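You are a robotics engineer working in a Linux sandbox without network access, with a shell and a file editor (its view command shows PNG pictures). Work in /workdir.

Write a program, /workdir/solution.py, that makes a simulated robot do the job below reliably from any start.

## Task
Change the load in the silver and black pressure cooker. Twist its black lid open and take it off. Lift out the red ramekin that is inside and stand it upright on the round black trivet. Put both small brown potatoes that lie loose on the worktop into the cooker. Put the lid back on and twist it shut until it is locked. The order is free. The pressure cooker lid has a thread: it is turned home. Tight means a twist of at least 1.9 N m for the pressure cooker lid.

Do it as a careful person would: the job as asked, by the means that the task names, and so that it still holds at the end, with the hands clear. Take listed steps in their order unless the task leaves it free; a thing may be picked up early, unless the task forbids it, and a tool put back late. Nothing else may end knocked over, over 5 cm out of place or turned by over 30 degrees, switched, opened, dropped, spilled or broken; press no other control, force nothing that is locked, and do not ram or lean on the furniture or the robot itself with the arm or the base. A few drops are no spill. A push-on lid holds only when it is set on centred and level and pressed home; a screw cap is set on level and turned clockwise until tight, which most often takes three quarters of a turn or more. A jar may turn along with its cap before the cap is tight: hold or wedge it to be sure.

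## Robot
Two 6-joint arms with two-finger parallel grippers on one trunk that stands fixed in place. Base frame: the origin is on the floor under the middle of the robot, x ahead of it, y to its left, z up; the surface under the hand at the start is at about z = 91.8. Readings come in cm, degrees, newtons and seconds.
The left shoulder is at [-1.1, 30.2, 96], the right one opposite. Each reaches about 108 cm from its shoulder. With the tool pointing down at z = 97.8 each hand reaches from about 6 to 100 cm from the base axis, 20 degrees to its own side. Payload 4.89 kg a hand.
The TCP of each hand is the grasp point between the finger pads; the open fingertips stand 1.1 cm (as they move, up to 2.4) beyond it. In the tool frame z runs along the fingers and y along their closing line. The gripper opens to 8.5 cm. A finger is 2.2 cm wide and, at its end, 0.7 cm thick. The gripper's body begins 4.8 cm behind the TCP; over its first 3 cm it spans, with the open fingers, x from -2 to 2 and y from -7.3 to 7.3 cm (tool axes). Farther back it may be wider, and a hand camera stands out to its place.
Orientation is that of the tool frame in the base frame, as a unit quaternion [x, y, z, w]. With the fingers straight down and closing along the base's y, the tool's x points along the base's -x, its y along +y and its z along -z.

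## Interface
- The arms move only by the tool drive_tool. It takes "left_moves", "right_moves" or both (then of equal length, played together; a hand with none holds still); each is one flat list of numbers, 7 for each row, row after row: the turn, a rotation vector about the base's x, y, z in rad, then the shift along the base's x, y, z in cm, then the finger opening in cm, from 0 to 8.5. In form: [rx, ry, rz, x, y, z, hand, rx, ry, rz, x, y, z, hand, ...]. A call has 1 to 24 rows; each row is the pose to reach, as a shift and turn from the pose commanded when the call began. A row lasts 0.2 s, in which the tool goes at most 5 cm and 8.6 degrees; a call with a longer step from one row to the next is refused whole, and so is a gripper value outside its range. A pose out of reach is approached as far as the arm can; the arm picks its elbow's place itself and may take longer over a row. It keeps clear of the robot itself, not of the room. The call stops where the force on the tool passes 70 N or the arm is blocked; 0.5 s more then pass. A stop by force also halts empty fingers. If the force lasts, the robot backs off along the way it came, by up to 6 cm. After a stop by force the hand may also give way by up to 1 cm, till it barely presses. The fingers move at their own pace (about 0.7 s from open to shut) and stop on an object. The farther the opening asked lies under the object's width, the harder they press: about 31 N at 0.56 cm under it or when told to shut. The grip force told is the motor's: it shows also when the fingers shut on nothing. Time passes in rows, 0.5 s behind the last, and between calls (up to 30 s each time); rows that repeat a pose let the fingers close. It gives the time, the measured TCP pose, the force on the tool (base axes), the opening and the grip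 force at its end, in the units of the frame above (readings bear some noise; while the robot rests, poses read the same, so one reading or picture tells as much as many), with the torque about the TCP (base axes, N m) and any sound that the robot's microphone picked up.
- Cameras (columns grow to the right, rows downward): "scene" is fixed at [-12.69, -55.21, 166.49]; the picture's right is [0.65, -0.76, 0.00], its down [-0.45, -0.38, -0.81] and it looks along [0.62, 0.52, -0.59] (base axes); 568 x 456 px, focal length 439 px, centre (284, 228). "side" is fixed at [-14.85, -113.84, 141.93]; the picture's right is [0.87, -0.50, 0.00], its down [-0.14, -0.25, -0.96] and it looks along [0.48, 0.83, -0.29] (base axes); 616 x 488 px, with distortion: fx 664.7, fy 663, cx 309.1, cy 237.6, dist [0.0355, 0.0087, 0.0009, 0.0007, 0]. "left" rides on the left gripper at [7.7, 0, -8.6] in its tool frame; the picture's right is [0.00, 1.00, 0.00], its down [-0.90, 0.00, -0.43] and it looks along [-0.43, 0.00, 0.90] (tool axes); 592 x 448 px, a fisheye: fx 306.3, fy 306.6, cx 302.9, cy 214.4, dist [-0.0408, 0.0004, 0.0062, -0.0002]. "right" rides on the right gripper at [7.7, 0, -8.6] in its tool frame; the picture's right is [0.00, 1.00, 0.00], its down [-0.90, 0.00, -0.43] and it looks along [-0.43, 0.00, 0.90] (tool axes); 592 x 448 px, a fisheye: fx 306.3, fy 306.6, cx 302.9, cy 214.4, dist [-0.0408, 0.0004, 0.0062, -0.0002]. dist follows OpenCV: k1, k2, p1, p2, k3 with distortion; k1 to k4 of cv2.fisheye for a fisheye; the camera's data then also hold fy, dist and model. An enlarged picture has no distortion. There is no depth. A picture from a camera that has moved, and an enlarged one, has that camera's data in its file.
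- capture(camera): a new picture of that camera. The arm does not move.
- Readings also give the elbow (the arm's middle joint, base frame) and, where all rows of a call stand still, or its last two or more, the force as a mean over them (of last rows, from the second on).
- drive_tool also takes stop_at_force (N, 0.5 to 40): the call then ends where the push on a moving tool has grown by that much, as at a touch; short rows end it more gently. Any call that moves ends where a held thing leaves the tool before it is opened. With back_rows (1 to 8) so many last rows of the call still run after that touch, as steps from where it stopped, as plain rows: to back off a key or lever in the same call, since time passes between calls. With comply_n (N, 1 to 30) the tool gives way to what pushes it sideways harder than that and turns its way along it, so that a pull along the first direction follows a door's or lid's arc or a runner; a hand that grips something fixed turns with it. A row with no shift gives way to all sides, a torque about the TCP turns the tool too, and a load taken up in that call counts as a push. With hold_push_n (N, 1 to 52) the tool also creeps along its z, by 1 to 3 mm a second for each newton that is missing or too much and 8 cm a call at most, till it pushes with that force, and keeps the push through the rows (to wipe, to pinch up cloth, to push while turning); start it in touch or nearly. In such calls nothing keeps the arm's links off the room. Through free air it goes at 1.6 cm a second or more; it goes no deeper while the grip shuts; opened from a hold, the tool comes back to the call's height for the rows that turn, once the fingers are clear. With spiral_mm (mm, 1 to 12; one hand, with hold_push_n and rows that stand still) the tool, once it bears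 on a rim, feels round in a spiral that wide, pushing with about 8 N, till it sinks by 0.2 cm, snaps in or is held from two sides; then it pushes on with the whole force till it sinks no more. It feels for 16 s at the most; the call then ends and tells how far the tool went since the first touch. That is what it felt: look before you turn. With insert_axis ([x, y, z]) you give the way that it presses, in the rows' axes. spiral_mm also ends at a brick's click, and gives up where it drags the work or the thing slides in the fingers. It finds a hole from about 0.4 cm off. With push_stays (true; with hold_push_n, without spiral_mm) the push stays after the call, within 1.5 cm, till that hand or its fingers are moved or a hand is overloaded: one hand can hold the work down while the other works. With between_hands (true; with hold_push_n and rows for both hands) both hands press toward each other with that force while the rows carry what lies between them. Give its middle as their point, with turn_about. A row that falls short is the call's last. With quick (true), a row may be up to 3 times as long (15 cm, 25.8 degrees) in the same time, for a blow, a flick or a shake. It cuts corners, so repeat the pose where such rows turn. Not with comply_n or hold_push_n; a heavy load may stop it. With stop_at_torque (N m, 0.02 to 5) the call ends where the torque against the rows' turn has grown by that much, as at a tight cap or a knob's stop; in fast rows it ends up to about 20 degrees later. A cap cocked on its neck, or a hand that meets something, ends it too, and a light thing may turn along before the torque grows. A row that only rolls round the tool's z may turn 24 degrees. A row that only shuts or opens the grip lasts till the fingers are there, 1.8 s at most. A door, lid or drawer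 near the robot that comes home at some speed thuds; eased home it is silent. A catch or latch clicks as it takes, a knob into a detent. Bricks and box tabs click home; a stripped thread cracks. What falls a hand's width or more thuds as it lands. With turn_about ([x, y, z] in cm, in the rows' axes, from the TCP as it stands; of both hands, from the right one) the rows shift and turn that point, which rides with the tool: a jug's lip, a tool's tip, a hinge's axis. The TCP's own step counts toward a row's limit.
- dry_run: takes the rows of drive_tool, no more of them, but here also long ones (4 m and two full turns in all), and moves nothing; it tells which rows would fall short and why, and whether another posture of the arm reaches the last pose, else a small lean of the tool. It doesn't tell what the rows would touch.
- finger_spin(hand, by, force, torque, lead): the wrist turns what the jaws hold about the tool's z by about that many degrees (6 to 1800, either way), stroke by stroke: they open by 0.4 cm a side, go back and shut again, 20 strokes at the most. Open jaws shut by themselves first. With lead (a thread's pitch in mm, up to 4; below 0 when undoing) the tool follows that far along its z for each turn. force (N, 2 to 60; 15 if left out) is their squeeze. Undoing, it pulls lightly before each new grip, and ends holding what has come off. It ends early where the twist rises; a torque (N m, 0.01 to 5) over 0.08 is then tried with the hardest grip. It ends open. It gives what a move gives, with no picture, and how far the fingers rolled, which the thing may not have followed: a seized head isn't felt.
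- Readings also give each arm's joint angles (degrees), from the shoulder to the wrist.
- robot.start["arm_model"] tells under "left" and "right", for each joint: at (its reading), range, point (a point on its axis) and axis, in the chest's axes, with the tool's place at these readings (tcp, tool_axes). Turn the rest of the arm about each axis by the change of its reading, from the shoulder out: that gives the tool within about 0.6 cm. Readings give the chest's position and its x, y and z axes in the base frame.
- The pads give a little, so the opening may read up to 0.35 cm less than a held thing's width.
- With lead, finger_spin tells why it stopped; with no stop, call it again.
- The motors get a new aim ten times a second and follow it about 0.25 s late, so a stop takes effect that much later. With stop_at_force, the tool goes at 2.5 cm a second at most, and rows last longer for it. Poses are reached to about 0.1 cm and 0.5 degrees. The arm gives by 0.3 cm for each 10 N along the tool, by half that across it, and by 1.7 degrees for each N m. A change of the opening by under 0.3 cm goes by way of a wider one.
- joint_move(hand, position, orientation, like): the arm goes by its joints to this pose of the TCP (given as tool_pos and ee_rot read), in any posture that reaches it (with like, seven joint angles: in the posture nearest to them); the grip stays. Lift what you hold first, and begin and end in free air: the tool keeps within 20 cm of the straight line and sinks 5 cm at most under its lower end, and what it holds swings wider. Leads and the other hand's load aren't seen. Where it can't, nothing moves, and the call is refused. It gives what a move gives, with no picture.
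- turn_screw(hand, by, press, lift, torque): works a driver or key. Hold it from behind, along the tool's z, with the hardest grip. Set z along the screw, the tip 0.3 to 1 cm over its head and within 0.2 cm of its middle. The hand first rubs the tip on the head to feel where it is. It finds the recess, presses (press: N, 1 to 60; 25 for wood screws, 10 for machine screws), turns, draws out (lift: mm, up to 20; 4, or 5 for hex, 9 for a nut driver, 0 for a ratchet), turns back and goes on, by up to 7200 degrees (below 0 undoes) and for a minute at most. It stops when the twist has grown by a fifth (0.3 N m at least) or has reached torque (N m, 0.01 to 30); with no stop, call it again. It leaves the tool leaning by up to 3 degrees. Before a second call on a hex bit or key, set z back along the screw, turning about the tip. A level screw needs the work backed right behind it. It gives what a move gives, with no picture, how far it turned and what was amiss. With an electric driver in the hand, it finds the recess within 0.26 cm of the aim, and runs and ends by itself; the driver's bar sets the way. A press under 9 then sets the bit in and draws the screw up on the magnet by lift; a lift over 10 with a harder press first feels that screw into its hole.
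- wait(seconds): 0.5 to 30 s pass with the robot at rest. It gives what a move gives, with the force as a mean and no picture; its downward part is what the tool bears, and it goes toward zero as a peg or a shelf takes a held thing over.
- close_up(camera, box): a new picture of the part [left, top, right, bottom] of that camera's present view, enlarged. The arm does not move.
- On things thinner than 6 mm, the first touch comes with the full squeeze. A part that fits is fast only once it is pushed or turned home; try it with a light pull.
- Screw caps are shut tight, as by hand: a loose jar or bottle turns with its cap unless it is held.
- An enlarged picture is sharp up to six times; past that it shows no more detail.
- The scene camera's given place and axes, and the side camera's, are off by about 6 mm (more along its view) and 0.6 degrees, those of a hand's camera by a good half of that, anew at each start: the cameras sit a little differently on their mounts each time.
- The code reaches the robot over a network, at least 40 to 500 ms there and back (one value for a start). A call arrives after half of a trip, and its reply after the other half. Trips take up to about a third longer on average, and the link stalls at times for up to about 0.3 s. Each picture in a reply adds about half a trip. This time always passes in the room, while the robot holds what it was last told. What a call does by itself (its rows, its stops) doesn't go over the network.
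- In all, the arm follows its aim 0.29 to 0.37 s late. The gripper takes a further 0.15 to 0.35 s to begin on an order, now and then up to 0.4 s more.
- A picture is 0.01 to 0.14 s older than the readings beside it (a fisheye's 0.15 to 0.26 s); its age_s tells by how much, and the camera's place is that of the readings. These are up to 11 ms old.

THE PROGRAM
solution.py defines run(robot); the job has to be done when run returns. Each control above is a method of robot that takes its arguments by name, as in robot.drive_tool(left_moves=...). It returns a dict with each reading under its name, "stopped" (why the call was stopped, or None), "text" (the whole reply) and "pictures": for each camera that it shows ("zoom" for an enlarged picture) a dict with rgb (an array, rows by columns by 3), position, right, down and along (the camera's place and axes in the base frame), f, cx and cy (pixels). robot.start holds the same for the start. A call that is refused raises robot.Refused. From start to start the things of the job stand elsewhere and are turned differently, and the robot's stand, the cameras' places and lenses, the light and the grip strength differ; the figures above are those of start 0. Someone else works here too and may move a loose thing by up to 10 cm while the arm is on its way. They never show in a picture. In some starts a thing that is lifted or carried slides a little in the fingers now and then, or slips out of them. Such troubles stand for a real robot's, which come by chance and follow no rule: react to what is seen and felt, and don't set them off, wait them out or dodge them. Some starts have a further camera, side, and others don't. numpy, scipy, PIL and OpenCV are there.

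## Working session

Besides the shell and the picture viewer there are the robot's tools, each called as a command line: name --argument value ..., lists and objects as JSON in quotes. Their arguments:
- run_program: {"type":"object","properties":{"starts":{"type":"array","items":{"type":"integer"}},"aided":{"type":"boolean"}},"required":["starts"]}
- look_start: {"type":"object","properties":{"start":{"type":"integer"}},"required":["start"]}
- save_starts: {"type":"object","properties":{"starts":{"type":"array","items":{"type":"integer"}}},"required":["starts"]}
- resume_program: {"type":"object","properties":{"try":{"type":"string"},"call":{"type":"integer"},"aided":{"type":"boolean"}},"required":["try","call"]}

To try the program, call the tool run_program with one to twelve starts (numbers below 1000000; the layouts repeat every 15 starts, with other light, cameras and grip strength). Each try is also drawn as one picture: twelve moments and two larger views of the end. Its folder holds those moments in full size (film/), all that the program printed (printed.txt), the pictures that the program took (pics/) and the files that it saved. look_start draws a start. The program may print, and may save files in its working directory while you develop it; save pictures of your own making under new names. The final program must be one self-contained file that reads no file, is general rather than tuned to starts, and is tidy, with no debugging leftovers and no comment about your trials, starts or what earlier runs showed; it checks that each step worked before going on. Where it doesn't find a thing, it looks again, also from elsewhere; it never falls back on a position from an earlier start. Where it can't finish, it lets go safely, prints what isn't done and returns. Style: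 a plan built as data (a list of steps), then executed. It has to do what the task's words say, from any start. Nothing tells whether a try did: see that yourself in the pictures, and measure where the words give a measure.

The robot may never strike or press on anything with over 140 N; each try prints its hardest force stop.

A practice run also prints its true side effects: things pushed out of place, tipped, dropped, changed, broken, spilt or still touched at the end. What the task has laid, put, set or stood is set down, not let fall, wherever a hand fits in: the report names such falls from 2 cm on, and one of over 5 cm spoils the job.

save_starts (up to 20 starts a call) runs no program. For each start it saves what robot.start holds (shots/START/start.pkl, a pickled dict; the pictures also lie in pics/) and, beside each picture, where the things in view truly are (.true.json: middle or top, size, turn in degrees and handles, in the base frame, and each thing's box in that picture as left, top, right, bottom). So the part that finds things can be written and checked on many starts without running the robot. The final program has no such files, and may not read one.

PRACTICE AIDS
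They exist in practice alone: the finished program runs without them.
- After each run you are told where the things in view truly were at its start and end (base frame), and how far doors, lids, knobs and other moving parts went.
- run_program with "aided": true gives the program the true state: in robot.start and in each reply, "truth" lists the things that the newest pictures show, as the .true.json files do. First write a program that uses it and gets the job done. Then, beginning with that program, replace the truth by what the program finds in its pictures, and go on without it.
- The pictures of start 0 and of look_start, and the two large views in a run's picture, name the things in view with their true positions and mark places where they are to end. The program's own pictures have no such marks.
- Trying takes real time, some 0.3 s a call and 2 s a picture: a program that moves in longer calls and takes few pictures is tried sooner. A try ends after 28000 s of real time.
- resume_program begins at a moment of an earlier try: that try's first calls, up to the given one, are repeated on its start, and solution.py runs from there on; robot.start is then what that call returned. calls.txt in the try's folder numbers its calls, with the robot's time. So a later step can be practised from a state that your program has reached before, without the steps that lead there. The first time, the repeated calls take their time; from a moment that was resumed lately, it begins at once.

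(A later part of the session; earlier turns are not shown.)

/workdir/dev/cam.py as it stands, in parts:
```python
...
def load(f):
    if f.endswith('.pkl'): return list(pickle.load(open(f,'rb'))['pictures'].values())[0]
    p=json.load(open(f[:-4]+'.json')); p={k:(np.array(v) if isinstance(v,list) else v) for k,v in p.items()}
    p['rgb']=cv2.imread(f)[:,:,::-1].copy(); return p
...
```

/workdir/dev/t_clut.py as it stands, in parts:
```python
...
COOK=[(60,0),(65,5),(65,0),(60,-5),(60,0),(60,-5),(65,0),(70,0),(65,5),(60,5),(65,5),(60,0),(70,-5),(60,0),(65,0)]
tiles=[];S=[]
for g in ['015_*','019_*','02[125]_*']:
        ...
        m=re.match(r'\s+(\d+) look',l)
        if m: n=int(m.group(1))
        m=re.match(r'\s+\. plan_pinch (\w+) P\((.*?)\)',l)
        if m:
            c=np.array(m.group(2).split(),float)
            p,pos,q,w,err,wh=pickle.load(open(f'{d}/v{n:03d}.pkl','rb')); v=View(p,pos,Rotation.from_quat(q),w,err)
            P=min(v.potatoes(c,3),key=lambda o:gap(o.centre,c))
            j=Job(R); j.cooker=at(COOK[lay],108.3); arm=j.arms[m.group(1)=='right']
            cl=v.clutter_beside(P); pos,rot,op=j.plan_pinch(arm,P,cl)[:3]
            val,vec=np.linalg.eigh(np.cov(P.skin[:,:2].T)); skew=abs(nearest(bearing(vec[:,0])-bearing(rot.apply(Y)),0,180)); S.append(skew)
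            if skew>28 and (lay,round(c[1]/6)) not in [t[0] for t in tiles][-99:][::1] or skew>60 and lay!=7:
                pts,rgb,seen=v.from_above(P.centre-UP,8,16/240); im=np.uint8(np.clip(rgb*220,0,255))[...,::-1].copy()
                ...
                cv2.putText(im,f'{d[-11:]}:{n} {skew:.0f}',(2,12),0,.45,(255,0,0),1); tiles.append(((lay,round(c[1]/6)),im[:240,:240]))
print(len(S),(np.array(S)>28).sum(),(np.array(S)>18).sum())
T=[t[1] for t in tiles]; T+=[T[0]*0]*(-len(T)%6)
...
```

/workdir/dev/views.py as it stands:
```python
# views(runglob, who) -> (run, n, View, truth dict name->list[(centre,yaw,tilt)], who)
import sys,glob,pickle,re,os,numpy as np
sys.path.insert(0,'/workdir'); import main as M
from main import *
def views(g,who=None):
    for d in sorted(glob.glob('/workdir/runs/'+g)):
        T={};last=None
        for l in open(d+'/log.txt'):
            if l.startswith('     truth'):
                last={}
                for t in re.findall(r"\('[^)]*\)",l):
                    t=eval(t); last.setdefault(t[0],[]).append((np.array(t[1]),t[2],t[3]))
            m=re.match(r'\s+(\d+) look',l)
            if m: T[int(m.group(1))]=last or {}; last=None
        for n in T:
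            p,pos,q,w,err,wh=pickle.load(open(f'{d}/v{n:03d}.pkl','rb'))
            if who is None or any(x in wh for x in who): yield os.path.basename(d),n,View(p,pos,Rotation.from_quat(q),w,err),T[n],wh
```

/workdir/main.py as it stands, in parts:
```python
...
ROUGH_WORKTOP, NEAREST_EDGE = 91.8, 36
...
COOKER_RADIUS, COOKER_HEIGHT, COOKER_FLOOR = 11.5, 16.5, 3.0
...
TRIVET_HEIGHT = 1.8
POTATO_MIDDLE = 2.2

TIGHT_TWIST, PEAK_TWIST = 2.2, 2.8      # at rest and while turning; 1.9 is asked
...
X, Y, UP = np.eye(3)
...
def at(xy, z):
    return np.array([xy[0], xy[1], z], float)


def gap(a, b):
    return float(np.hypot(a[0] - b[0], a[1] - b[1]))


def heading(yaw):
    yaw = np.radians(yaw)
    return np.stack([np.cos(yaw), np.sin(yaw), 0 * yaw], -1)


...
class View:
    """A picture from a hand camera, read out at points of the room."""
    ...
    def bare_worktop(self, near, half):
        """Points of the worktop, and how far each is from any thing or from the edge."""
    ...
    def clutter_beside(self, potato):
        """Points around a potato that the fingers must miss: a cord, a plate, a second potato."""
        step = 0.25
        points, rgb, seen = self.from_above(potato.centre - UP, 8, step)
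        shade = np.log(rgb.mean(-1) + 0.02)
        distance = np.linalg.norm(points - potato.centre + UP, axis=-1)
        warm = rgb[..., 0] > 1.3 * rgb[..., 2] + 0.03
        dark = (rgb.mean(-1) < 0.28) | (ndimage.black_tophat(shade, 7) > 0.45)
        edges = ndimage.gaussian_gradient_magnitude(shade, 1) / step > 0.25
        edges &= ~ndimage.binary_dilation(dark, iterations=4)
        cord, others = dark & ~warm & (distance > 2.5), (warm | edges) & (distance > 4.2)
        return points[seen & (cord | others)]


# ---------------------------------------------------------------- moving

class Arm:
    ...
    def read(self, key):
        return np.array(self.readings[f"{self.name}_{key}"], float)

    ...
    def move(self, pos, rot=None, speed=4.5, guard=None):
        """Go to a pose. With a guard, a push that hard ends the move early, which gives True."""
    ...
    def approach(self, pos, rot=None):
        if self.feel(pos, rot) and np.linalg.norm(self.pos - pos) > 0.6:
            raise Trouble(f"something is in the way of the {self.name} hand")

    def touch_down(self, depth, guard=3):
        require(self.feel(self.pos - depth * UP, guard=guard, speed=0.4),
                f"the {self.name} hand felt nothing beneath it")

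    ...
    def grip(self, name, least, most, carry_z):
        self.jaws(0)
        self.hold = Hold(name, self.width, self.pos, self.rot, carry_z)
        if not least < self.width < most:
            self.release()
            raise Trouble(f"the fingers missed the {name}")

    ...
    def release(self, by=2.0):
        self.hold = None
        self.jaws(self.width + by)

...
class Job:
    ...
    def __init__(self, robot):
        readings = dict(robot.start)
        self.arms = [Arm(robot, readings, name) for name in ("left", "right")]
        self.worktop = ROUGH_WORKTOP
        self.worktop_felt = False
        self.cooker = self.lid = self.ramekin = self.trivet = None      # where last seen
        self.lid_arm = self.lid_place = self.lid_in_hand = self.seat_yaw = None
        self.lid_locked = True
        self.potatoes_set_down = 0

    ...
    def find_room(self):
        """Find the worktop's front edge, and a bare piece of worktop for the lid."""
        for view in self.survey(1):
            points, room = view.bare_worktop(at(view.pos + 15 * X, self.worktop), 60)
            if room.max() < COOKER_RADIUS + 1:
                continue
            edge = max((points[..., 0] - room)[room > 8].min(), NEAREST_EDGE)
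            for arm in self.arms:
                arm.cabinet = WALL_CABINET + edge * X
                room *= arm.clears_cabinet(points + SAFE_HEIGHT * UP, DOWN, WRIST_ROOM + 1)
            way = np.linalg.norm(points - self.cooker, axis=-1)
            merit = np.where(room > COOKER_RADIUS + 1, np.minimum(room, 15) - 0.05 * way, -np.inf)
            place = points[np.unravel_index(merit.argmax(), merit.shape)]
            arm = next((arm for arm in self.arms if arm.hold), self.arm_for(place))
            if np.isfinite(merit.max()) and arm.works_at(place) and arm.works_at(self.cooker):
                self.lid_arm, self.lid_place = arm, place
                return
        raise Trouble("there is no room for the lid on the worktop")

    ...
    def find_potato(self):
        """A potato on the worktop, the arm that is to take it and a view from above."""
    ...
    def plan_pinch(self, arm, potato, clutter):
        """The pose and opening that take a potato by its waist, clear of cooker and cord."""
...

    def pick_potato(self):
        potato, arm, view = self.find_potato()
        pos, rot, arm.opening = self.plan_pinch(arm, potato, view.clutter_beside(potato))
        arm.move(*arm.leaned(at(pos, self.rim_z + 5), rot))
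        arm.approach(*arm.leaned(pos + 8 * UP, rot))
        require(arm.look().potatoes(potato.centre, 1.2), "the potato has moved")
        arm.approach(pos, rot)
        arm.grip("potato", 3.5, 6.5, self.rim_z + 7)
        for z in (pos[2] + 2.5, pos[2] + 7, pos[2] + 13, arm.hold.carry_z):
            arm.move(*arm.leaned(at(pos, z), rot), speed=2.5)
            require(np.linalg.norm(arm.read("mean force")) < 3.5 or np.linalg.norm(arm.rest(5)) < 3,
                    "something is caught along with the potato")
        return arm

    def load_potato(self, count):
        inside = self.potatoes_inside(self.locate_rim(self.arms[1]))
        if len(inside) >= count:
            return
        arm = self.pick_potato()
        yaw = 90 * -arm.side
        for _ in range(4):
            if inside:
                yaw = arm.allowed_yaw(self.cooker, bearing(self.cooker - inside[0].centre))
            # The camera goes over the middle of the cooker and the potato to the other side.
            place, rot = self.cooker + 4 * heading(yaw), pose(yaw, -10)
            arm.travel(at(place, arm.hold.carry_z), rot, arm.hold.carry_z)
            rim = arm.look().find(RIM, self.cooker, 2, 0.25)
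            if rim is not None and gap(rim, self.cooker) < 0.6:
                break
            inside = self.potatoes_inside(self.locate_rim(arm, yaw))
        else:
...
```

View /tmp/a.png

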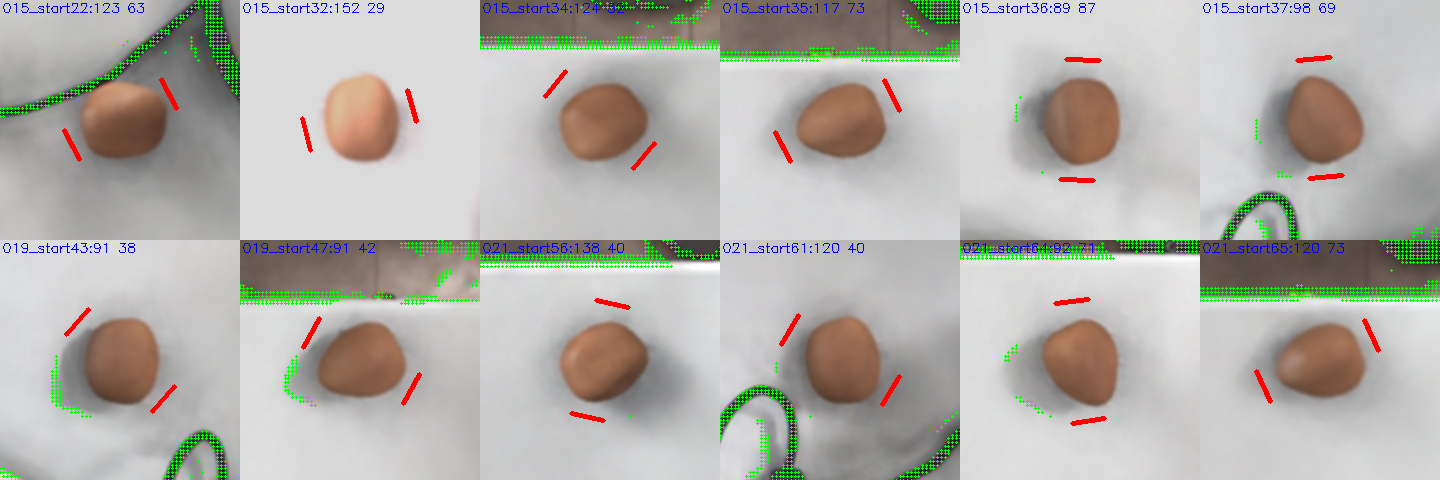

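```bash
cd /workdir && cp main.py dev/main_025.py && ./py - <<'EOF'
s=open('main.py').read()
def rep(a,b):
    global s
    assert s.count(a)==1,(a,s.count(a))
    s=s.replace(a,b)
rep("POTATO_MIDDLE = 2.2\n","POTATO_MIDDLE, POTATO_WAIST = 2.2, 4.9\n")
rep("""        edges &= ~ndimage.binary_dilation(dark, iterations=4)
        cord, others = dark & ~warm & (distance > 2.5), (warm | edges) & (distance > 4.2)
        return points[seen & (cord | others)]
""","""        edges &= ~ndimage.binary_dilation(dark, iterations=4)
        cord, others = dark & ~warm & (distance > 2.5), (warm | edges) & (distance > 4.2)
        # What ends close to the potato is only its own shadow.
        others = ndimage.binary_propagation(others & (distance > 6.5), np.ones((3, 3)), others)
        return points[seen & (cord | others)]
""")
rep("""        self.worktop = ROUGH_WORKTOP
""","""        self.worktop, self.edge = ROUGH_WORKTOP, NEAREST_EDGE
""")
rep("""            edge = max((points[..., 0] - room)[room > 8].min(), NEAREST_EDGE)
""","""            self.edge = max((points[..., 0] - room)[room > 8].min(), NEAREST_EDGE)
""")
rep("WALL_CABINET + edge * X","WALL_CABINET + self.edge * X")
rep("""    def pick_potato(self):
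        potato, arm, view = self.find_potato()
        pos, rot, arm.opening = self.plan_pinch(arm, potato, view.clutter_beside(potato))
""",'''    def grip_potato(self):
        """Take hold of a loose potato. Gives the arm and what lies around it."""
        potato, arm, view = self.find_potato()
        clutter = view.clutter_beside(potato)
        clutter = clutter[clutter[:, 0] > self.edge + 1.5]
        pos, rot, arm.opening = self.plan_pinch(arm, potato, clutter)
''')
rep("""        arm.grip("potato", 3.5, 6.5, self.rim_z + 7)
""",'''        arm.grip("potato", 3.5, 6.5, self.rim_z + 7)
        return arm, clutter

    def lay_potato_free(self, arm, clutter):
        """Shift the held potato a little, away from what hems it in, and let it go."""
        def room(place):
            return min(np.linalg.norm(clutter - place, axis=1).min(initial=9),
                       gap(place, self.cooker) - COOKER_RADIUS - 3, place[0] - self.edge)

        place = max(arm.pos + 3.5 * heading(np.arange(0.0, 360, 30)), key=room)
        arm.move(arm.pos + UP)
        arm.approach(place + UP)
        arm.touch_down(2.5)
        arm.release(1.3)

    def pick_potato(self):
        """Lift a potato, by its waist if at all possible, since it holds best there."""
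        arm, clutter = self.grip_potato()
        if arm.width > POTATO_WAIST + 0.4:
            self.lay_potato_free(arm, clutter)
            arm, _ = self.grip_potato()
        pos, rot = arm.hold.pos, arm.hold.rot
''')
open('main.py','w').write(s)
EOF
awk 'length>100' main.py; ./mk
./py - <<'EOF'
s=open('/workdir/dev/t_clut.py').read()
s=s.replace("        if m: n=int(m.group(1))\n","""        if m:
            n=int(m.group(1))
            if 'find_room' in l:
                p,pos,q,w,err,wh=pickle.load(open(f'{d}/v{n:03d}.pkl','rb')); v=View(p,pos,Rotation.from_quat(q),w,err)
                pts,room=v.bare_worktop(at(v.pos+15*X,91.8),60); edge=max((pts[...,0]-room)[room>8].min(),36); E.append(round(COOK[lay][0]-edge,1))
""").replace("tiles=[];","E=[];tiles=[];").replace("cl=v.clutter_beside(P);","cl=v.clutter_beside(P); cl=cl[cl[:,0]>edge+1.5];").replace("print(len(S),","print(min(E),max(E),len(S),").replace("skew>28 and","skew>22 and")
open('/workdir/dev/t_clut.py','w').write(s)
EOF
./py dev/t_clut.py
```

```text
22.4 24.9 103 8 24
```

View /tmp/a.png

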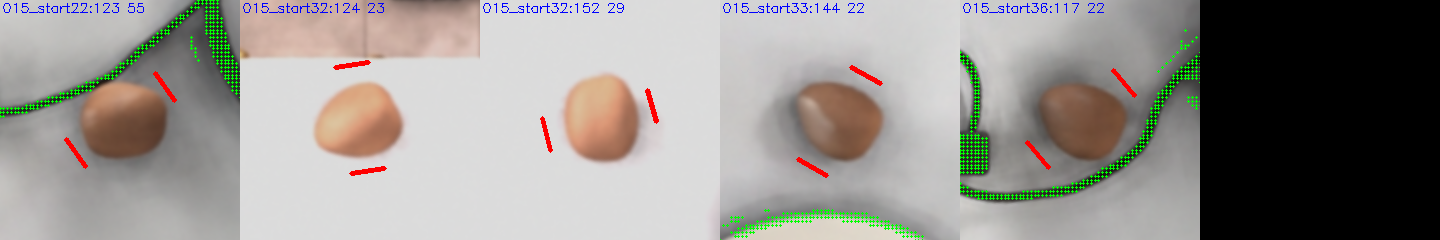

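run_program --starts '[127,142,95,88,94,96]'

```text
start 127: the program ran to its end; ended at 507 s after 234 calls; force stops 0; side effects: none; picture: runs/026_start127/film.png
truly, at the start (base frame, cm): pressure cooker middle [70.0, 0.0, 100.0], turned -90.0 degrees; trivet top [53.1, 45.0, 93.6], turned -95.0 degrees; potato middle [78.1, -16.5, 93.9], turned 76.0 degrees; potato middle [65.3, -24.9, 93.9], turned -146.0 degrees; pressure cooker lid middle [70.0, 0.0, 111.9], turned -90.0 degrees; cooker off key middle [59.0, -2.3, 96.2], slid to -0.0 (shut 0.0, open 0.2); cooker cook key middle [59.0, 2.3, 96.2], slid to -0.0 (shut 0.0, open 0.2)
truly, at the end (base frame, cm): pressure cooker middle [70.0, 0.0, 100.0], turned -90.0 degrees; ramekin middle [53.0, 44.8, 95.9], turned -44.0 degrees; trivet top [53.1, 45.0, 93.6], turned -95.0 degrees; potato middle [70.2, -4.3, 96.5], turned -118.0 degrees; potato middle [70.2, 4.1, 96.9], turned -88.0 degrees; trivet middle [53.1, 45.0, 92.7], turned -95.0 degrees
truly, parts that move: cooker off key slides from 0 (shut) to 2 (open) mm: -0 at the start, -0 to -0 on the way, -0 at the end; cooker cook key slides from 0 (shut) to 2 (open) mm: -0 at the start, -0 to -0 on the way, -0 at the end; linen drawer slides from 0 (shut) to 400 (open) mm: 0 at the start, 0 to 0 on the way, 0 at the end; corn starch box flap turns from 0 (shut) to 170 (open) degrees: 100 at the start, 100 to 100 on the way, 100 at the end; baking soda box flap turns from 0 (shut) to 170 (open) degrees: 84 at the start, 84 to 84 on the way, 84 at the end; cutlery drawer slides from 0 (shut) to 400 (open) mm: 0 at the start, 0 to 0 on the way, 0 at the end; utensil drawer slides from 0 (shut) to 400 (open) mm: 0 at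 the start, 0 to 0 on the way, 0 at the end; end drawer slides from 0 (shut) to 400 (open) mm: 0 at the start, 0 to 0 on the way, 0 at the end
234 Done: the ramekin is on the trivet and both potatoes are in the locked cooker.

start 142: the program ran to its end; ended at 614 s after 249 calls; force stops 0; side effects: none; picture: runs/026_start142/film.png
truly, at the start (base frame, cm): pressure cooker middle [70.0, 0.0, 100.0], turned -90.0 degrees; trivet top [53.1, 45.0, 93.6], turned -95.0 degrees; potato middle [78.1, -16.5, 93.9], turned 76.0 degrees; potato middle [65.3, -24.9, 93.9], turned -146.0 degrees; pressure cooker lid middle [70.0, 0.0, 111.9], turned -90.0 degrees; cooker off key middle [59.0, -2.3, 96.2], slid to -0.0 (shut 0.0, open 0.2); cooker cook key middle [59.0, 2.3, 96.2], slid to -0.0 (shut 0.0, open 0.2)
truly, at the end (base frame, cm): pressure cooker middle [69.9, 0.0, 100.0], turned -91.0 degrees; ramekin middle [52.9, 44.7, 95.9], turned -23.0 degrees; trivet top [53.1, 45.0, 93.6], turned -95.0 degrees; potato middle [70.0, -4.1, 96.5], turned -171.0 degrees; potato middle [69.9, 4.1, 96.9], turned -83.0 degrees; trivet middle [53.1, 45.0, 92.7], turned -95.0 degrees
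truly, parts that move: cooker off key slides from 0 (shut) to 2 (open) mm: -0 at the start, -0 to -0 on the way, -0 at the end; cooker cook key slides from 0 (shut) to 2 (open) mm: -0 at the start, -0 to -0 on the way, -0 at the end; linen drawer slides from 0 (shut) to 400 (open) mm: 0 at the start, 0 to 0 on the way, 0 at the end; corn starch box flap turns from 0 (shut) to 170 (open) degrees: 100 at the start, 100 to 100 on the way, 100 at the end; baking soda box flap turns from 0 (shut) to 170 (open) degrees: 84 at the start, 84 to 84 on the way, 84 at the end; cutlery drawer slides from 0 (shut) to 400 (open) mm: 0 at the start, 0 to 0 on the way, 0 at the end; utensil drawer slides from 0 (shut) to 400 (open) mm: 0 at the start, 0 to 0 on the way, 0 at the end; end drawer slides from 0 (shut) to 400 (open) mm: 0 at the start, 0 to 0 on the way, 0 at the end
74 Trying to stand the ramekin on the trivet: the ramekin slipped out of the fingers.
249 Done: the ramekin is on the trivet and both potatoes are in the locked cooker.

start 95: the program ran to its end; ended at 456 s after 205 calls; force stops 0; side effects: none; picture: runs/026_start95/film.png
truly, at the start (base frame, cm): pressure cooker middle [60.0, -5.0, 100.0], turned -90.0 degrees; trivet top [45.9, 21.6, 93.6], turned -4.0 degrees; potato middle [58.1, -27.0, 93.5], turned -117.0 degrees; potato middle [40.8, -47.8, 93.9], turned -63.0 degrees; pressure cooker lid middle [60.0, -5.0, 111.9], turned -90.0 degrees; cooker cook key middle [49.0, -2.7, 96.2], slid to -0.0 (shut 0.0, open 0.2); cooker off key middle [49.0, -7.3, 96.2], slid to -0.0 (shut 0.0, open 0.2); trivet middle [45.9, 21.6, 92.7], turned -4.0 degrees
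truly, at the end (base frame, cm): pressure cooker middle [60.0, -5.0, 100.0], turned -91.0 degrees; ramekin middle [46.1, 21.1, 95.9], turned -39.0 degrees; trivet top [45.9, 21.6, 93.6], turned -4.0 degrees; potato middle [60.0, -0.5, 96.5], turned -113.0 degrees; potato middle [60.1, -9.2, 96.9], turned 105.0 degrees; trivet middle [45.9, 21.6, 92.7], turned -4.0 degrees; pressure cooker lid middle [60.0, -5.0, 111.9], turned -90.0 degrees; cooker off key middle [48.9, -7.1, 96.2], slid to -0.0 (shut 0.0, open 0.2); pressure cooker cord middle [63.9, -28.9, 94.7]; cooker cook key middle [49.0, -2.6, 96.2], slid to -0.0 (shut 0.0, open 0.2)
truly, parts that move: cooker cook key slides from 0 (shut) to 2 (open) mm: -0 at the start, -0 to -0 on the way, -0 at the end; cooker off key slides from 0 (shut) to 2 (open) mm: -0 at the start, -0 to -0 on the way, -0 at the end; linen drawer slides from 0 (shut) to 400 (open) mm: 0 at the start, 0 to 0 on the way, 0 at the end; corn starch box flap turns from 0 (shut) to 170 (open) degrees: 100 at the start, 100 to 100 on the way, 100 at the end; cutlery drawer slides from 0 (shut) to 400 (open) mm: 0 at the start, 0 to 0 on the way, 0 at the end; utensil drawer slides from 0 (shut) to 400 (open) mm: 0 at the start, 0 to 0 on the way, 0 at the end; end drawer slides from 0 (shut) to 400 (open) mm: 0 at the start, 0 to 0 on the way, 0 at the end
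205 Done: the ramekin is on the trivet and both potatoes are in the locked cooker.

start 88: the program ran to its end; ended at 444 s after 206 calls; force stops 0; side effects: none; picture: runs/026_start88/film.png
truly, at the start (base frame, cm): pressure cooker middle [60.0, 0.0, 100.0], turned -90.0 degrees; trivet top [47.6, 28.8, 93.6], turned -52.0 degrees; potato middle [55.4, -33.3, 93.5], turned -25.0 degrees; potato middle [38.4, -38.8, 93.9], turned -116.0 degrees; pressure cooker lid middle [60.0, 0.0, 111.9], turned -90.0 degrees; cooker cook key middle [49.0, 2.3, 96.2], slid to -0.0 (shut 0.0, open 0.2); cooker off key middle [49.0, -2.3, 96.2], slid to -0.0 (shut 0.0, open 0.2); pressure cooker cord middle [64.0, -23.9, 94.7]; trivet middle [47.6, 28.8, 92.7], turned -52.0 degrees; pressure cooker plug middle [67.0, -27.0, 92.9], turned -90.0 degrees
truly, at the end (base frame, cm): pressure cooker middle [60.0, 0.0, 100.0], turned -90.0 degrees; ramekin middle [47.4, 28.6, 95.9], turned -42.0 degrees; trivet top [47.6, 28.8, 93.6], turned -52.0 degrees; potato middle [60.1, 4.3, 96.5], turned 71.0 degrees; potato middle [59.9, -4.0, 96.9], turned 107.0 degrees; trivet middle [47.6, 28.8, 92.7], turned -52.0 degrees; pressure cooker lid middle [60.0, 0.0, 111.9], turned -90.0 degrees; pressure cooker cord middle [64.0, -23.9, 94.7]; cooker off key middle [49.0, -2.2, 96.2], slid to -0.0 (shut 0.0, open 0.2); cooker cook key middle [49.0, 2.3, 96.2], slid to -0.0 (shut 0.0, open 0.2)
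truly, parts that move: cooker cook key slides from 0 (shut) to 2 (open) mm: -0 at the start, -0 to -0 on the way, -0 at the end; cooker off key slides from 0 (shut) to 2 (open) mm: -0 at the start, -0 to -0 on the way, -0 at the end; linen drawer slides from 0 (shut) to 400 (open) mm: 0 at the start, 0 to 0 on the way, 0 at the end; corn starch box flap turns from 0 (shut) to 170 (open) degrees: 100 at the start, 100 to 100 on the way, 100 at the end; cutlery drawer slides from 0 (shut) to 400 (open) mm: 0 at the start, 0 to 0 on the way, 0 at the end; utensil drawer slides from 0 (shut) to 400 (open) mm: 0 at the start, 0 to 0 on the way, 0 at the end; end drawer slides from 0 (shut) to 400 (open) mm: 0 at the start, 0 to 0 on the way, 0 at the end
206 Done: the ramekin is on the trivet and both potatoes are in the locked cooker.

start 94: the program ran to its end; ended at 543 s after 231 calls; force stops 0; side effects: none; picture: runs/026_start94/film.png
truly, at the start (base frame, cm): pressure cooker middle [60.0, 0.0, 100.0], turned -90.0 degrees; trivet top [49.8, 36.4, 93.6], turned 97.0 degrees; potato middle [41.5, -21.5, 93.5], turned -88.0 degrees; potato middle [43.9, -36.6, 93.9], turned 38.0 degrees; pressure cooker lid middle [60.0, 0.0, 111.9], turned -90.0 degrees; cooker cook key middle [49.0, 2.3, 96.2], slid to -0.0 (shut 0.0, open 0.2); cooker off key middle [49.0, -2.3, 96.2], slid to -0.0 (shut 0.0, open 0.2); trivet middle [49.8, 36.4, 92.7], turned 97.0 degrees
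truly, at the end (base frame, cm): pressure cooker middle [59.9, 0.0, 100.0], turned -92.0 degrees; ramekin middle [50.3, 36.1, 95.9], turned -149.0 degrees; trivet top [49.8, 36.4, 93.6], turned 97.0 degrees; potato middle [60.0, 4.4, 96.5], turned -110.0 degrees; potato middle [60.0, -4.8, 96.9], turned -95.0 degrees; trivet middle [49.8, 36.4, 92.7], turned 97.0 degrees; pressure cooker lid middle [59.9, 0.0, 111.9], turned -91.0 degrees; pressure cooker cord middle [63.9, -23.9, 94.7]; cooker cook key middle [49.0, 2.6, 96.2], slid to -0.0 (shut 0.0, open 0.2); cooker off key middle [48.9, -2.0, 96.2], slid to -0.0 (shut 0.0, open 0.2)
truly, parts that move: cooker cook key slides from 0 (shut) to 2 (open) mm: -0 at the start, -0 to -0 on the way, -0 at the end; cooker off key slides from 0 (shut) to 2 (open) mm: -0 at the start, -0 to -0 on the way, -0 at the end; linen drawer slides from 0 (shut) to 400 (open) mm: 0 at the start, 0 to 0 on the way, 0 at the end; corn starch box flap turns from 0 (shut) to 170 (open) degrees: 100 at the start, 100 to 100 on the way, 100 at the end; cutlery drawer slides from 0 (shut) to 400 (open) mm: 0 at the start, 0 to 0 on the way, 0 at the end; end drawer slides from 0 (shut) to 400 (open) mm: 0 at the start, 0 to 0 on the way, 0 at the end
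80 Trying to stand the ramekin on the trivet: the ramekin slipped out of the fingers.
231 Done: the ramekin is on the trivet and both potatoes are in the locked cooker.

start 96: the program ran to its end; ended at 606 s after 236 calls; force stops 0; side effects: none; picture: runs/026_start96/film.png
truly, at the start (base frame, cm): pressure cooker middle [65.0, 0.0, 100.0], turned -90.0 degrees; trivet top [50.8, 24.7, 93.6], turned 116.0 degrees; potato middle [57.6, -39.7, 93.5], turned 163.0 degrees; potato middle [69.8, -20.0, 93.9], turned -107.0 degrees; pressure cooker lid middle [65.0, 0.0, 111.9], turned -90.0 degrees; cooker cook key middle [54.0, 2.3, 96.2], slid to -0.0 (shut 0.0, open 0.2); cooker off key middle [54.0, -2.3, 96.2], slid to -0.0 (shut 0.0, open 0.2); trivet middle [50.8, 24.7, 92.7], turned 116.0 degrees; pressure cooker cord middle [70.1, -22.8, 95.1]
truly, at the end (base frame, cm): pressure cooker middle [65.0, 0.0, 100.0], turned -92.0 degrees; ramekin middle [50.9, 25.1, 95.9], turned -89.0 degrees; trivet top [50.8, 24.7, 93.6], turned 116.0 degrees; potato middle [65.1, 4.5, 96.5], turned -112.0 degrees; potato middle [64.8, -4.2, 96.9], turned 125.0 degrees; trivet middle [50.8, 24.7, 92.7], turned 116.0 degrees; pressure cooker lid middle [65.0, 0.0, 111.9], turned -92.0 degrees
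truly, parts that move: cooker cook key slides from 0 (shut) to 2 (open) mm: -0 at the start, -0 to -0 on the way, -0 at the end; cooker off key slides from 0 (shut) to 2 (open) mm: -0 at the start, -0 to -0 on the way, -0 at the end; linen drawer slides from 0 (shut) to 400 (open) mm: 0 at the start, 0 to 0 on the way, 0 at the end; corn starch box flap turns from 0 (shut) to 170 (open) degrees: 100 at the start, 100 to 100 on the way, 100 at the end; cutlery drawer slides from 0 (shut) to 400 (open) mm: 0 at the start, 0 to 0 on the way, 0 at the end; utensil drawer slides from 0 (shut) to 400 (open) mm: 0 at the start, 0 to 0 on the way, 0 at the end; end drawer slides from 0 (shut) to 400 (open) mm: 0 at the start, 0 to 0 on the way, 0 at the end
71 Trying to stand the ramekin on the trivet: the ramekin slipped out of the fingers.
236 Done: the ramekin is on the trivet and both potatoes are in the locked cooker.
```

```bash
cd /workdir && wc -l main.py && sed -n 1,380p main.py
```

```text
1064 main.py
"""Change the load in a pressure cooker: ramekin out, two potatoes in, lid locked.

The job is the list PLAN at the end of this file. Every step looks afresh at what it
handles, so a step that goes wrong is simply begun again.
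Lengths are in cm, angles in degrees, forces in N and twists in N m.
"""
from collections import namedtuple
from itertools import chain, product

import cv2
import numpy as np
from scipy import ndimage
from scipy.spatial.transform import Rotation

# The furniture. The worktop's height and the distance to its front edge are measured early on.
ROUGH_WORKTOP, NEAREST_EDGE = 91.8, 36
WALL_CABINET = np.array([32.0, 24, 146])    # lower right front corner; x counts from that edge

# Sizes of the things. Heights count from whatever a thing stands on.
COOKER_RADIUS, COOKER_HEIGHT, COOKER_FLOOR = 11.5, 16.5, 3.0
LID_EDGE, LID_BAR, LID_WEIGHT = 1.5, 6.0, 6.3
LID_TOUCH, LID_GRIP = 6.35, 6.7         # TCP with the fingertips on the lid; gripping its bar
RAMEKIN_HEIGHT, RAMEKIN_WALL = 4.6, 4.25
TRIVET_HEIGHT = 1.8
POTATO_MIDDLE, POTATO_WAIST = 2.2, 4.9

TIGHT_TWIST, PEAK_TWIST = 2.2, 2.8      # at rest and while turning; 1.9 is asked
THREAD_TURN = 37
WIDE_OPEN = 8.5
WRIST_RANGE = 155                       # either way, with a margin
WRIST_BACK, WRIST_ROOM = 24.2, 7.5      # how far it is behind the TCP; the room that it needs
SAFE_HEIGHT = 34                        # of an empty hand over the worktop
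LOOKOUTS = [(38, 30), (44, 0), (54, 0), (38, 56), (56, 36)]     # of the left hand, home first
ATTEMPTS = 8

Potato = namedtuple("Potato", "centre skin")
Hold = namedtuple("Hold", "name width pos rot carry_z")
Step = namedtuple("Step", "name act check args")

X, Y, UP = np.eye(3)
LEVEL = Rotation.identity()
DOWN = Rotation.from_quat([0, 1, 0, 0])


class Trouble(Exception):
    """Something did not go as it should."""


def require(condition, complaint):
    if not condition:
        raise Trouble(complaint)


# ---------------------------------------------------------------- geometry

def at(xy, z):
    return np.array([xy[0], xy[1], z], float)


def gap(a, b):
    return float(np.hypot(a[0] - b[0], a[1] - b[1]))


def heading(yaw):
    yaw = np.radians(yaw)
    return np.stack([np.cos(yaw), np.sin(yaw), 0 * yaw], -1)


def bearing(vector):
    return float(np.degrees(np.arctan2(vector[1], vector[0])))


def nearest(angle, to, period=360):
    return to + (angle - to + period / 2) % period - period / 2


def turn(axis, angle):
    return Rotation.from_rotvec(axis * np.radians(angle))


def pose(yaw, pitch=0, roll=0):
    """Fingers down; the hand camera is on the side opposite to heading(yaw)."""
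    return turn(UP, yaw) * DOWN * turn(Y, pitch) * turn(X, roll)


def yaw_of(rot, near):
    quat = (rot * DOWN.inv()).as_quat()
    return nearest(2 * np.degrees(np.arctan2(quat[2], quat[3])), near)


# ---------------------------------------------------------------- seeing

def lightness(rgb):
    return rgb.mean(-1)


def redness(rgb):
    return np.clip(1 - (rgb[..., 1] + 0.05) / (rgb[..., 0] + 0.05), 0.05, 1)


# A round edge: the shade that shows it, its radius and whether the shade grows (+1) or falls (-1)
# outward, first for the edge that is measured and then for the bolder one that it is spotted by.
Outline = namedtuple("Outline", "name shade radius sign bold_radius bold_sign")
LID = Outline("lid", lightness, 11.32, +1, 11.32, +1)
RIM = Outline("open cooker", lightness, 10.8, -1, 9.6, +1)
TRIVET = Outline("trivet", lightness, 9.0, +1, 9.0, +1)
RAMEKIN = Outline("ramekin", redness, RAMEKIN_WALL, +1, 4.0, +1)


class View:
    """A picture from a hand camera, read out at points of the room."""

    def __init__(self, picture, pos, rot, width, mount_error):
        self.camera, self.pos, self.rot, self.width = picture, pos, rot, width
        self.eye = np.array(picture["position"], float) + rot.apply(mount_error)
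        self.axes = np.array([picture[key] for key in ("right", "down", "along")], float)
        rgb = cv2.GaussianBlur(np.float32(picture["rgb"]), (0, 0), 0.7)
        paleness = rgb.min(-1)
        white = np.median(rgb[paleness >= np.percentile(paleness, 85)], axis=0)
        self.rgb = rgb / np.maximum(white, 1)

    def colours(self, points):
        """The colours of a grid of points, with white at 1, and which of them are in sight."""
        camera = self.camera
        x, y, z = np.moveaxis((points - self.eye) @ self.axes.T, -1, 0)
        aside = np.hypot(x, y) + 1e-9
        angle = np.arctan2(aside, z)
        if camera.get("model") == "fisheye":
            scale = angle * np.polyval([*camera["dist"][::-1], 1], angle ** 2) / aside
        else:
            scale = 1 / np.maximum(z, 1e-3)
        u = np.float32(camera["cx"] + camera["f"] * x * scale)
        v = np.float32(camera["cy"] + camera.get("fy", camera["f"]) * y * scale)
        rows, columns = self.rgb.shape[:2]
        seen = (angle < 1.0) & (u > 1) & (u < columns - 2) & (v > 1) & (v < rows - 2)
        eye = self.rot.inv().apply(self.eye - self.pos)
        ray = (points - self.eye) @ self.rot.as_matrix()
        by_fingers = eye + ray * (eye[0] - 1.5) / np.maximum(-ray[..., :1], 1e-6)
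        beyond = by_fingers[..., 2] > 2.4
        between = (by_fingers[..., 2] > -3) & (abs(by_fingers[..., 1]) < 0.36 * self.width - 0.5)
        return cv2.remap(self.rgb, u, v, cv2.INTER_LINEAR), seen & (beyond | between)

    def from_above(self, centre, half, step):
        """A level square around centre: its points, their colours and which are in sight."""
        line = np.arange(-half, half + step / 2, step)
        points = centre + line[:, None, None] * X + line[None, :, None] * Y
        return (points, *self.colours(points))

    def spot(self, outline, near, within, least):
        """Rough places at the height of near where the outline may be, the likeliest first."""
        radius = outline.bold_radius
        points, rgb, seen = self.from_above(near, within + radius + 2, radius / 30)
        shade = np.log(outline.shade(rgb) + 0.08)
        slope = np.stack([ndimage.gaussian_filter(shade, 1.5, order) for order in ((1, 0), (0, 1))])
        slope *= ndimage.minimum_filter(seen, 7) / (np.hypot(*slope) + 0.03)
        grid = np.mgrid[-34:35, -34:35]
        distance = np.hypot(*grid) + 1e-9
        ring = np.exp(-0.5 * ((distance - 30) / 1.2) ** 2)
        kernels = outline.bold_sign * grid / distance * ring / ring.sum()
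        score = sum(cv2.filter2D(part, -1, kernel, borderType=cv2.BORDER_CONSTANT)
                    for part, kernel in zip(slope, kernels))
        score *= np.linalg.norm(points - near, axis=-1) <= within
        peaks = (score == ndimage.maximum_filter(score, 15)) & (score > least)
        return list(points[peaks][np.argsort(-score[peaks])[:3]])

    def fit(self, outline, centre, tilt=LEVEL):
        """The centre of an outline close to the given one, and the share of it that shows.

        Its apparent size tells how far away it is.
        """
        flat = heading(np.arange(0.0, 360, 3))
        spokes = tilt.apply(flat)
        model = flat + UP
        trios = np.random.default_rng(0).integers(len(flat), size=(300, 3))
        for span in (0.13 * outline.radius, 0.04 * outline.radius):
            offsets, step = np.linspace(-span, span, 61, retstep=True)
            rgb, seen = self.colours(centre + spokes[:, None] * (outline.radius + offsets)[:, None])
            slope = ndimage.gaussian_filter1d(np.sqrt(outline.shade(rgb) + 0.01), 2, order=1) / step
            slope *= outline.sign * ndimage.minimum_filter1d(seen, 9)
            edge = offsets[slope.argmax(1)]
            guesses = (np.linalg.pinv(model[trios]) @ edge[trios][..., None])[..., 0]
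            agree = (abs(guesses @ model.T - edge) < 0.06 + 0.1 * span) & (slope.max(1) > 0.12)
            good = agree[agree.sum(1).argmax()]
            if good.mean() < 0.2:
                return centre, 0.0
            dx, dy, growth = np.linalg.lstsq(model[good], edge[good], rcond=None)[0]
            sight = centre + tilt.apply([dx, dy, 0]) - self.eye
            centre = self.eye + sight * outline.radius / (outline.radius + growth)
        return centre, good.mean()

    def find(self, outline, near, within, share=0.55, heights=None):
        """The centre of the outline at about the height of near, or at one of heights, or None."""
        fits = [(*self.fit(outline, guess), z) for z in heights or [near[2]]
                for guess in self.spot(outline, at(near, z), within, 0.15)]
        for centre, shown, z in sorted(fits, key=lambda fit: -fit[1]):
            if shown >= share and abs(centre[2] - z) < 2.5:
                if outline is not LID or self.bar_yaw(centre) is not None:
                    return centre
        return None

    def bar_yaw(self, lid):
        """Which way the bar on the lid runs, or None where no black lid with a bar is."""
        rgb, seen = self.colours(lid + 10.3 * heading(np.arange(0.0, 360, 5))[None])
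        if not seen.any() or np.median(rgb[seen]) > 0.45:
            return None
        yaws = np.arange(180.0)
        along = heading(yaws)[:, None, None] * np.linspace(-6.5, 6.5, 27)[:, None, None]
        across = heading(yaws + 90)[:, None, None] * np.linspace(-1.6, 1.6, 41)[:, None]
        points = lid + (LID_BAR - LID_EDGE) * UP + along + across
        rgb, seen = self.colours(points.reshape(len(yaws), -1, 3))
        shade = np.log(rgb.mean(-1) + 0.03).reshape(points.shape[:3])
        seen = seen.reshape(shade.shape).all(-1, keepdims=True)
        lines = (np.tanh(np.diff(shade) / 0.05) * seen).sum(1) / np.maximum(seen.sum(1), 8)
        score = ndimage.gaussian_filter1d((lines ** 2).mean(1), 1, mode="wrap")
        return yaws[score.argmax()] if score.max() > 3 * np.median(score) else None

    def potatoes(self, near, within, ground=0.4):
        """Small round brown things on a colourless ground at least so light, clearest first."""
        step = 0.2
        points, rgb, seen = self.from_above(near, within + 5, step)
        red, green, blue = np.moveaxis(np.log(cv2.GaussianBlur(rgb, (0, 0), 1) + 0.01), -1, 0)
        warmth = red - blue
        hue = (green - blue) / np.maximum(warmth, 0.01)
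        brown = seen & (warmth > 0.3) & (hue > 0.25) & (hue < 0.54)
        plain = seen & (warmth < 0.25) & (rgb.mean(-1) >= ground)
        distance = np.hypot(*np.mgrid[-23:24, -23:24]) * step
        core, ring = distance < 2, abs(distance - 4) < 0.6
        score = (cv2.filter2D(np.float32(brown), -1, core / core.sum())
                 * cv2.filter2D(np.float32(plain), -1, ring / ring.sum()))
        score = ndimage.gaussian_filter(score, 2)
        score *= np.linalg.norm(points - near, axis=-1) <= within
        peaks = (score == ndimage.maximum_filter(score, 19)) & (score > 0.55)
        found, browns = [], points[brown]
        for centre in points[peaks][np.argsort(-score[peaks])]:
            for _ in range(3):
                skin = browns[np.linalg.norm(browns - centre, axis=1) < 3.2]
                centre = skin.mean(0)
            if all(gap(centre, other.centre) > 3 for other in found):
                found.append(Potato(centre, skin))
        return found

    def bare_worktop(self, near, half):
        """Points of the worktop, and how far each is from any thing or from the edge."""
        step = 0.4
        points, rgb, seen = self.from_above(near, half, step)
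        edges = ndimage.gaussian_gradient_magnitude(np.log(rgb.mean(-1) + 0.02), 1) / step
        tint = np.ptp(np.log(rgb + 0.02), axis=-1)
        bare = seen & (edges < 0.08) & (tint < 0.22) & (rgb.mean(-1) > 0.5)
        return points, ndimage.distance_transform_edt(np.pad(bare, 1))[1:-1, 1:-1] * step

    def clutter_beside(self, potato):
        """Points around a potato that the fingers must miss: a cord, a plate, a second potato."""
        step = 0.25
        points, rgb, seen = self.from_above(potato.centre - UP, 8, step)
        shade = np.log(rgb.mean(-1) + 0.02)
        distance = np.linalg.norm(points - potato.centre + UP, axis=-1)
        warm = rgb[..., 0] > 1.3 * rgb[..., 2] + 0.03
        dark = (rgb.mean(-1) < 0.28) | (ndimage.black_tophat(shade, 7) > 0.45)
        edges = ndimage.gaussian_gradient_magnitude(shade, 1) / step > 0.25
        edges &= ~ndimage.binary_dilation(dark, iterations=4)
        cord, others = dark & ~warm & (distance > 2.5), (warm | edges) & (distance > 4.2)
        # What ends close to the potato is only its own shadow.
        others = ndimage.binary_propagation(others & (distance > 6.5), np.ones((3, 3)), others)
        return points[seen & (cord | others)]


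# ---------------------------------------------------------------- moving

class Arm:
    """One arm with its gripper and its camera."""

    def __init__(self, robot, readings, name):
        self.robot, self.readings, self.name = robot, readings, name
        self.side = 1 if name == "left" else -1
        self.base = np.add(readings["chest position"], readings["arm_model"][name]["point"][0])
        self.opening = WIDE_OPEN
        self.mount_error = np.zeros(3)
        self.cabinet = WALL_CABINET + NEAREST_EDGE * X
        self.hold = None

    def read(self, key):
        return np.array(self.readings[f"{self.name}_{key}"], float)

    @property
    def pos(self):
        return self.read("tool_pos")

    @property
    def rot(self):
        return Rotation.from_quat(self.read("ee_rot"))

    @property
    def yaw(self):
        joints = self.read("joint angles")
        return yaw_of(self.rot, self.side * (joints[6] - joints[0]))

    @property
    def width(self):
        return float(self.read("grip_width"))

    @property
    def twist(self):
        return self.read("ft_torque")[2]

    def stretch(self, pos, rot):
        """Which way the arm stretches out for this pose, and how far."""
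        along = rot.apply(UP)
        wrist = pos - WRIST_BACK * along - self.base
        swing = np.degrees(np.arcsin(min(1, 13.4 / np.hypot(*wrist[:2]))))
        way = bearing(wrist) + self.side * swing
        link = np.cross(along, heading(way + 90))
        wrist = wrist - 10 * link / np.linalg.norm(link)
        return way, np.hypot(wrist @ heading(way), wrist[2])

    def clears_cabinet(self, pos, rot, room=WRIST_ROOM):
        """Whether the wrist keeps off the wall cabinet, at one place or at each of many."""
        return (pos - rot.apply(WRIST_BACK * UP) < self.cabinet - room).any(-1)

    def reaches(self, pos, rot):
        return self.stretch(pos, rot)[1] < 80.8 and self.clears_cabinet(pos, rot)

    def allowed_yaw(self, pos, yaw):
        """The yaw nearest to the wanted one that the wrist can take at that place."""
        twist = nearest(yaw - self.stretch(pos, DOWN)[0], 0)
        return yaw + np.clip(twist, -WRIST_RANGE, WRIST_RANGE) - twist

    def works_at(self, place):
        return place[0] > self.base[0] + 20 and 28 < gap(place, self.base) < 88

    def leaned(self, pos, rot, about=None):
        """The pose, leaned outward about a point just as far as the arm's reach requires."""
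        about = pos if about is None else about
        for angle in range(0, 41):
            lean = turn(heading(bearing(pos - self.base) - 90), angle)
            leaned = about + lean.apply(pos - about), lean * rot
            if self.reaches(*leaned):
                break
        return leaned

    def drive(self, rows, **options):
        """Play rows of (turn, shift); gives the reason of a stop, if there was one."""
        moves = [float(number) for spin, shift in rows
                 for number in (*spin.as_rotvec(), *shift, self.opening)]
        reply = self.robot.drive_tool(**{f"{self.name}_moves": moves}, **options)
        self.readings[f"{self.name}_mean force"] = reply[f"{self.name}_wrist_force"]
        self.readings.update(reply)
        return reply["stopped"] or ""

    def rest(self, rows=2, **options):
        """Stand still; gives the mean force on the tool."""
        self.drive([(LEVEL, 0 * UP)] * rows, **options)
        return self.read("mean force")

    def glide(self, pos, rot, speed, **options):
        """Ease along a straight line, turning the wrist the way that its range allows."""
        start, start_rot, start_yaw = self.pos, self.rot, self.yaw
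        yaw = yaw_of(rot, self.stretch(pos, rot)[0])
        start_tilt = (start_rot * pose(start_yaw).inv()).as_rotvec()
        tilt = (rot * pose(yaw).inv()).as_rotvec() - start_tilt
        angle = np.hypot(yaw - start_yaw, np.degrees(np.linalg.norm(tilt)))
        count = int(np.ceil(1.5 * max(np.linalg.norm(pos - start) / speed, angle / 7.5))) + 1
        time = np.minimum(np.arange(1, count + 3) / count, 1)
        path = [(Rotation.from_rotvec(start_tilt + tilt * part)
                 * pose(start_yaw + (yaw - start_yaw) * part), start + (pos - start) * part)
                for part in time ** 2 * (3 - 2 * time)]
        require(all(self.clears_cabinet(p, r, WRIST_ROOM - 1.5) for r, p in path),
                "the wall cabinet is in the way")
        stop = ""
        while path and not stop:
            piece, path = path[:24], path[24:]
            stop = self.drive([(r * start_rot.inv(), p - start) for r, p in piece], **options)
            start_rot, start = piece[-1]
        return stop

    def move(self, pos, rot=None, speed=4.5, guard=None):
        """Go to a pose. With a guard, a push that hard ends the move early, which gives True."""
        rot = self.rot if rot is None else rot
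        options = {"stop_at_force": guard} if guard else {}
        for _ in range(3):
            stop = self.glide(pos, rot, speed, **options)
```

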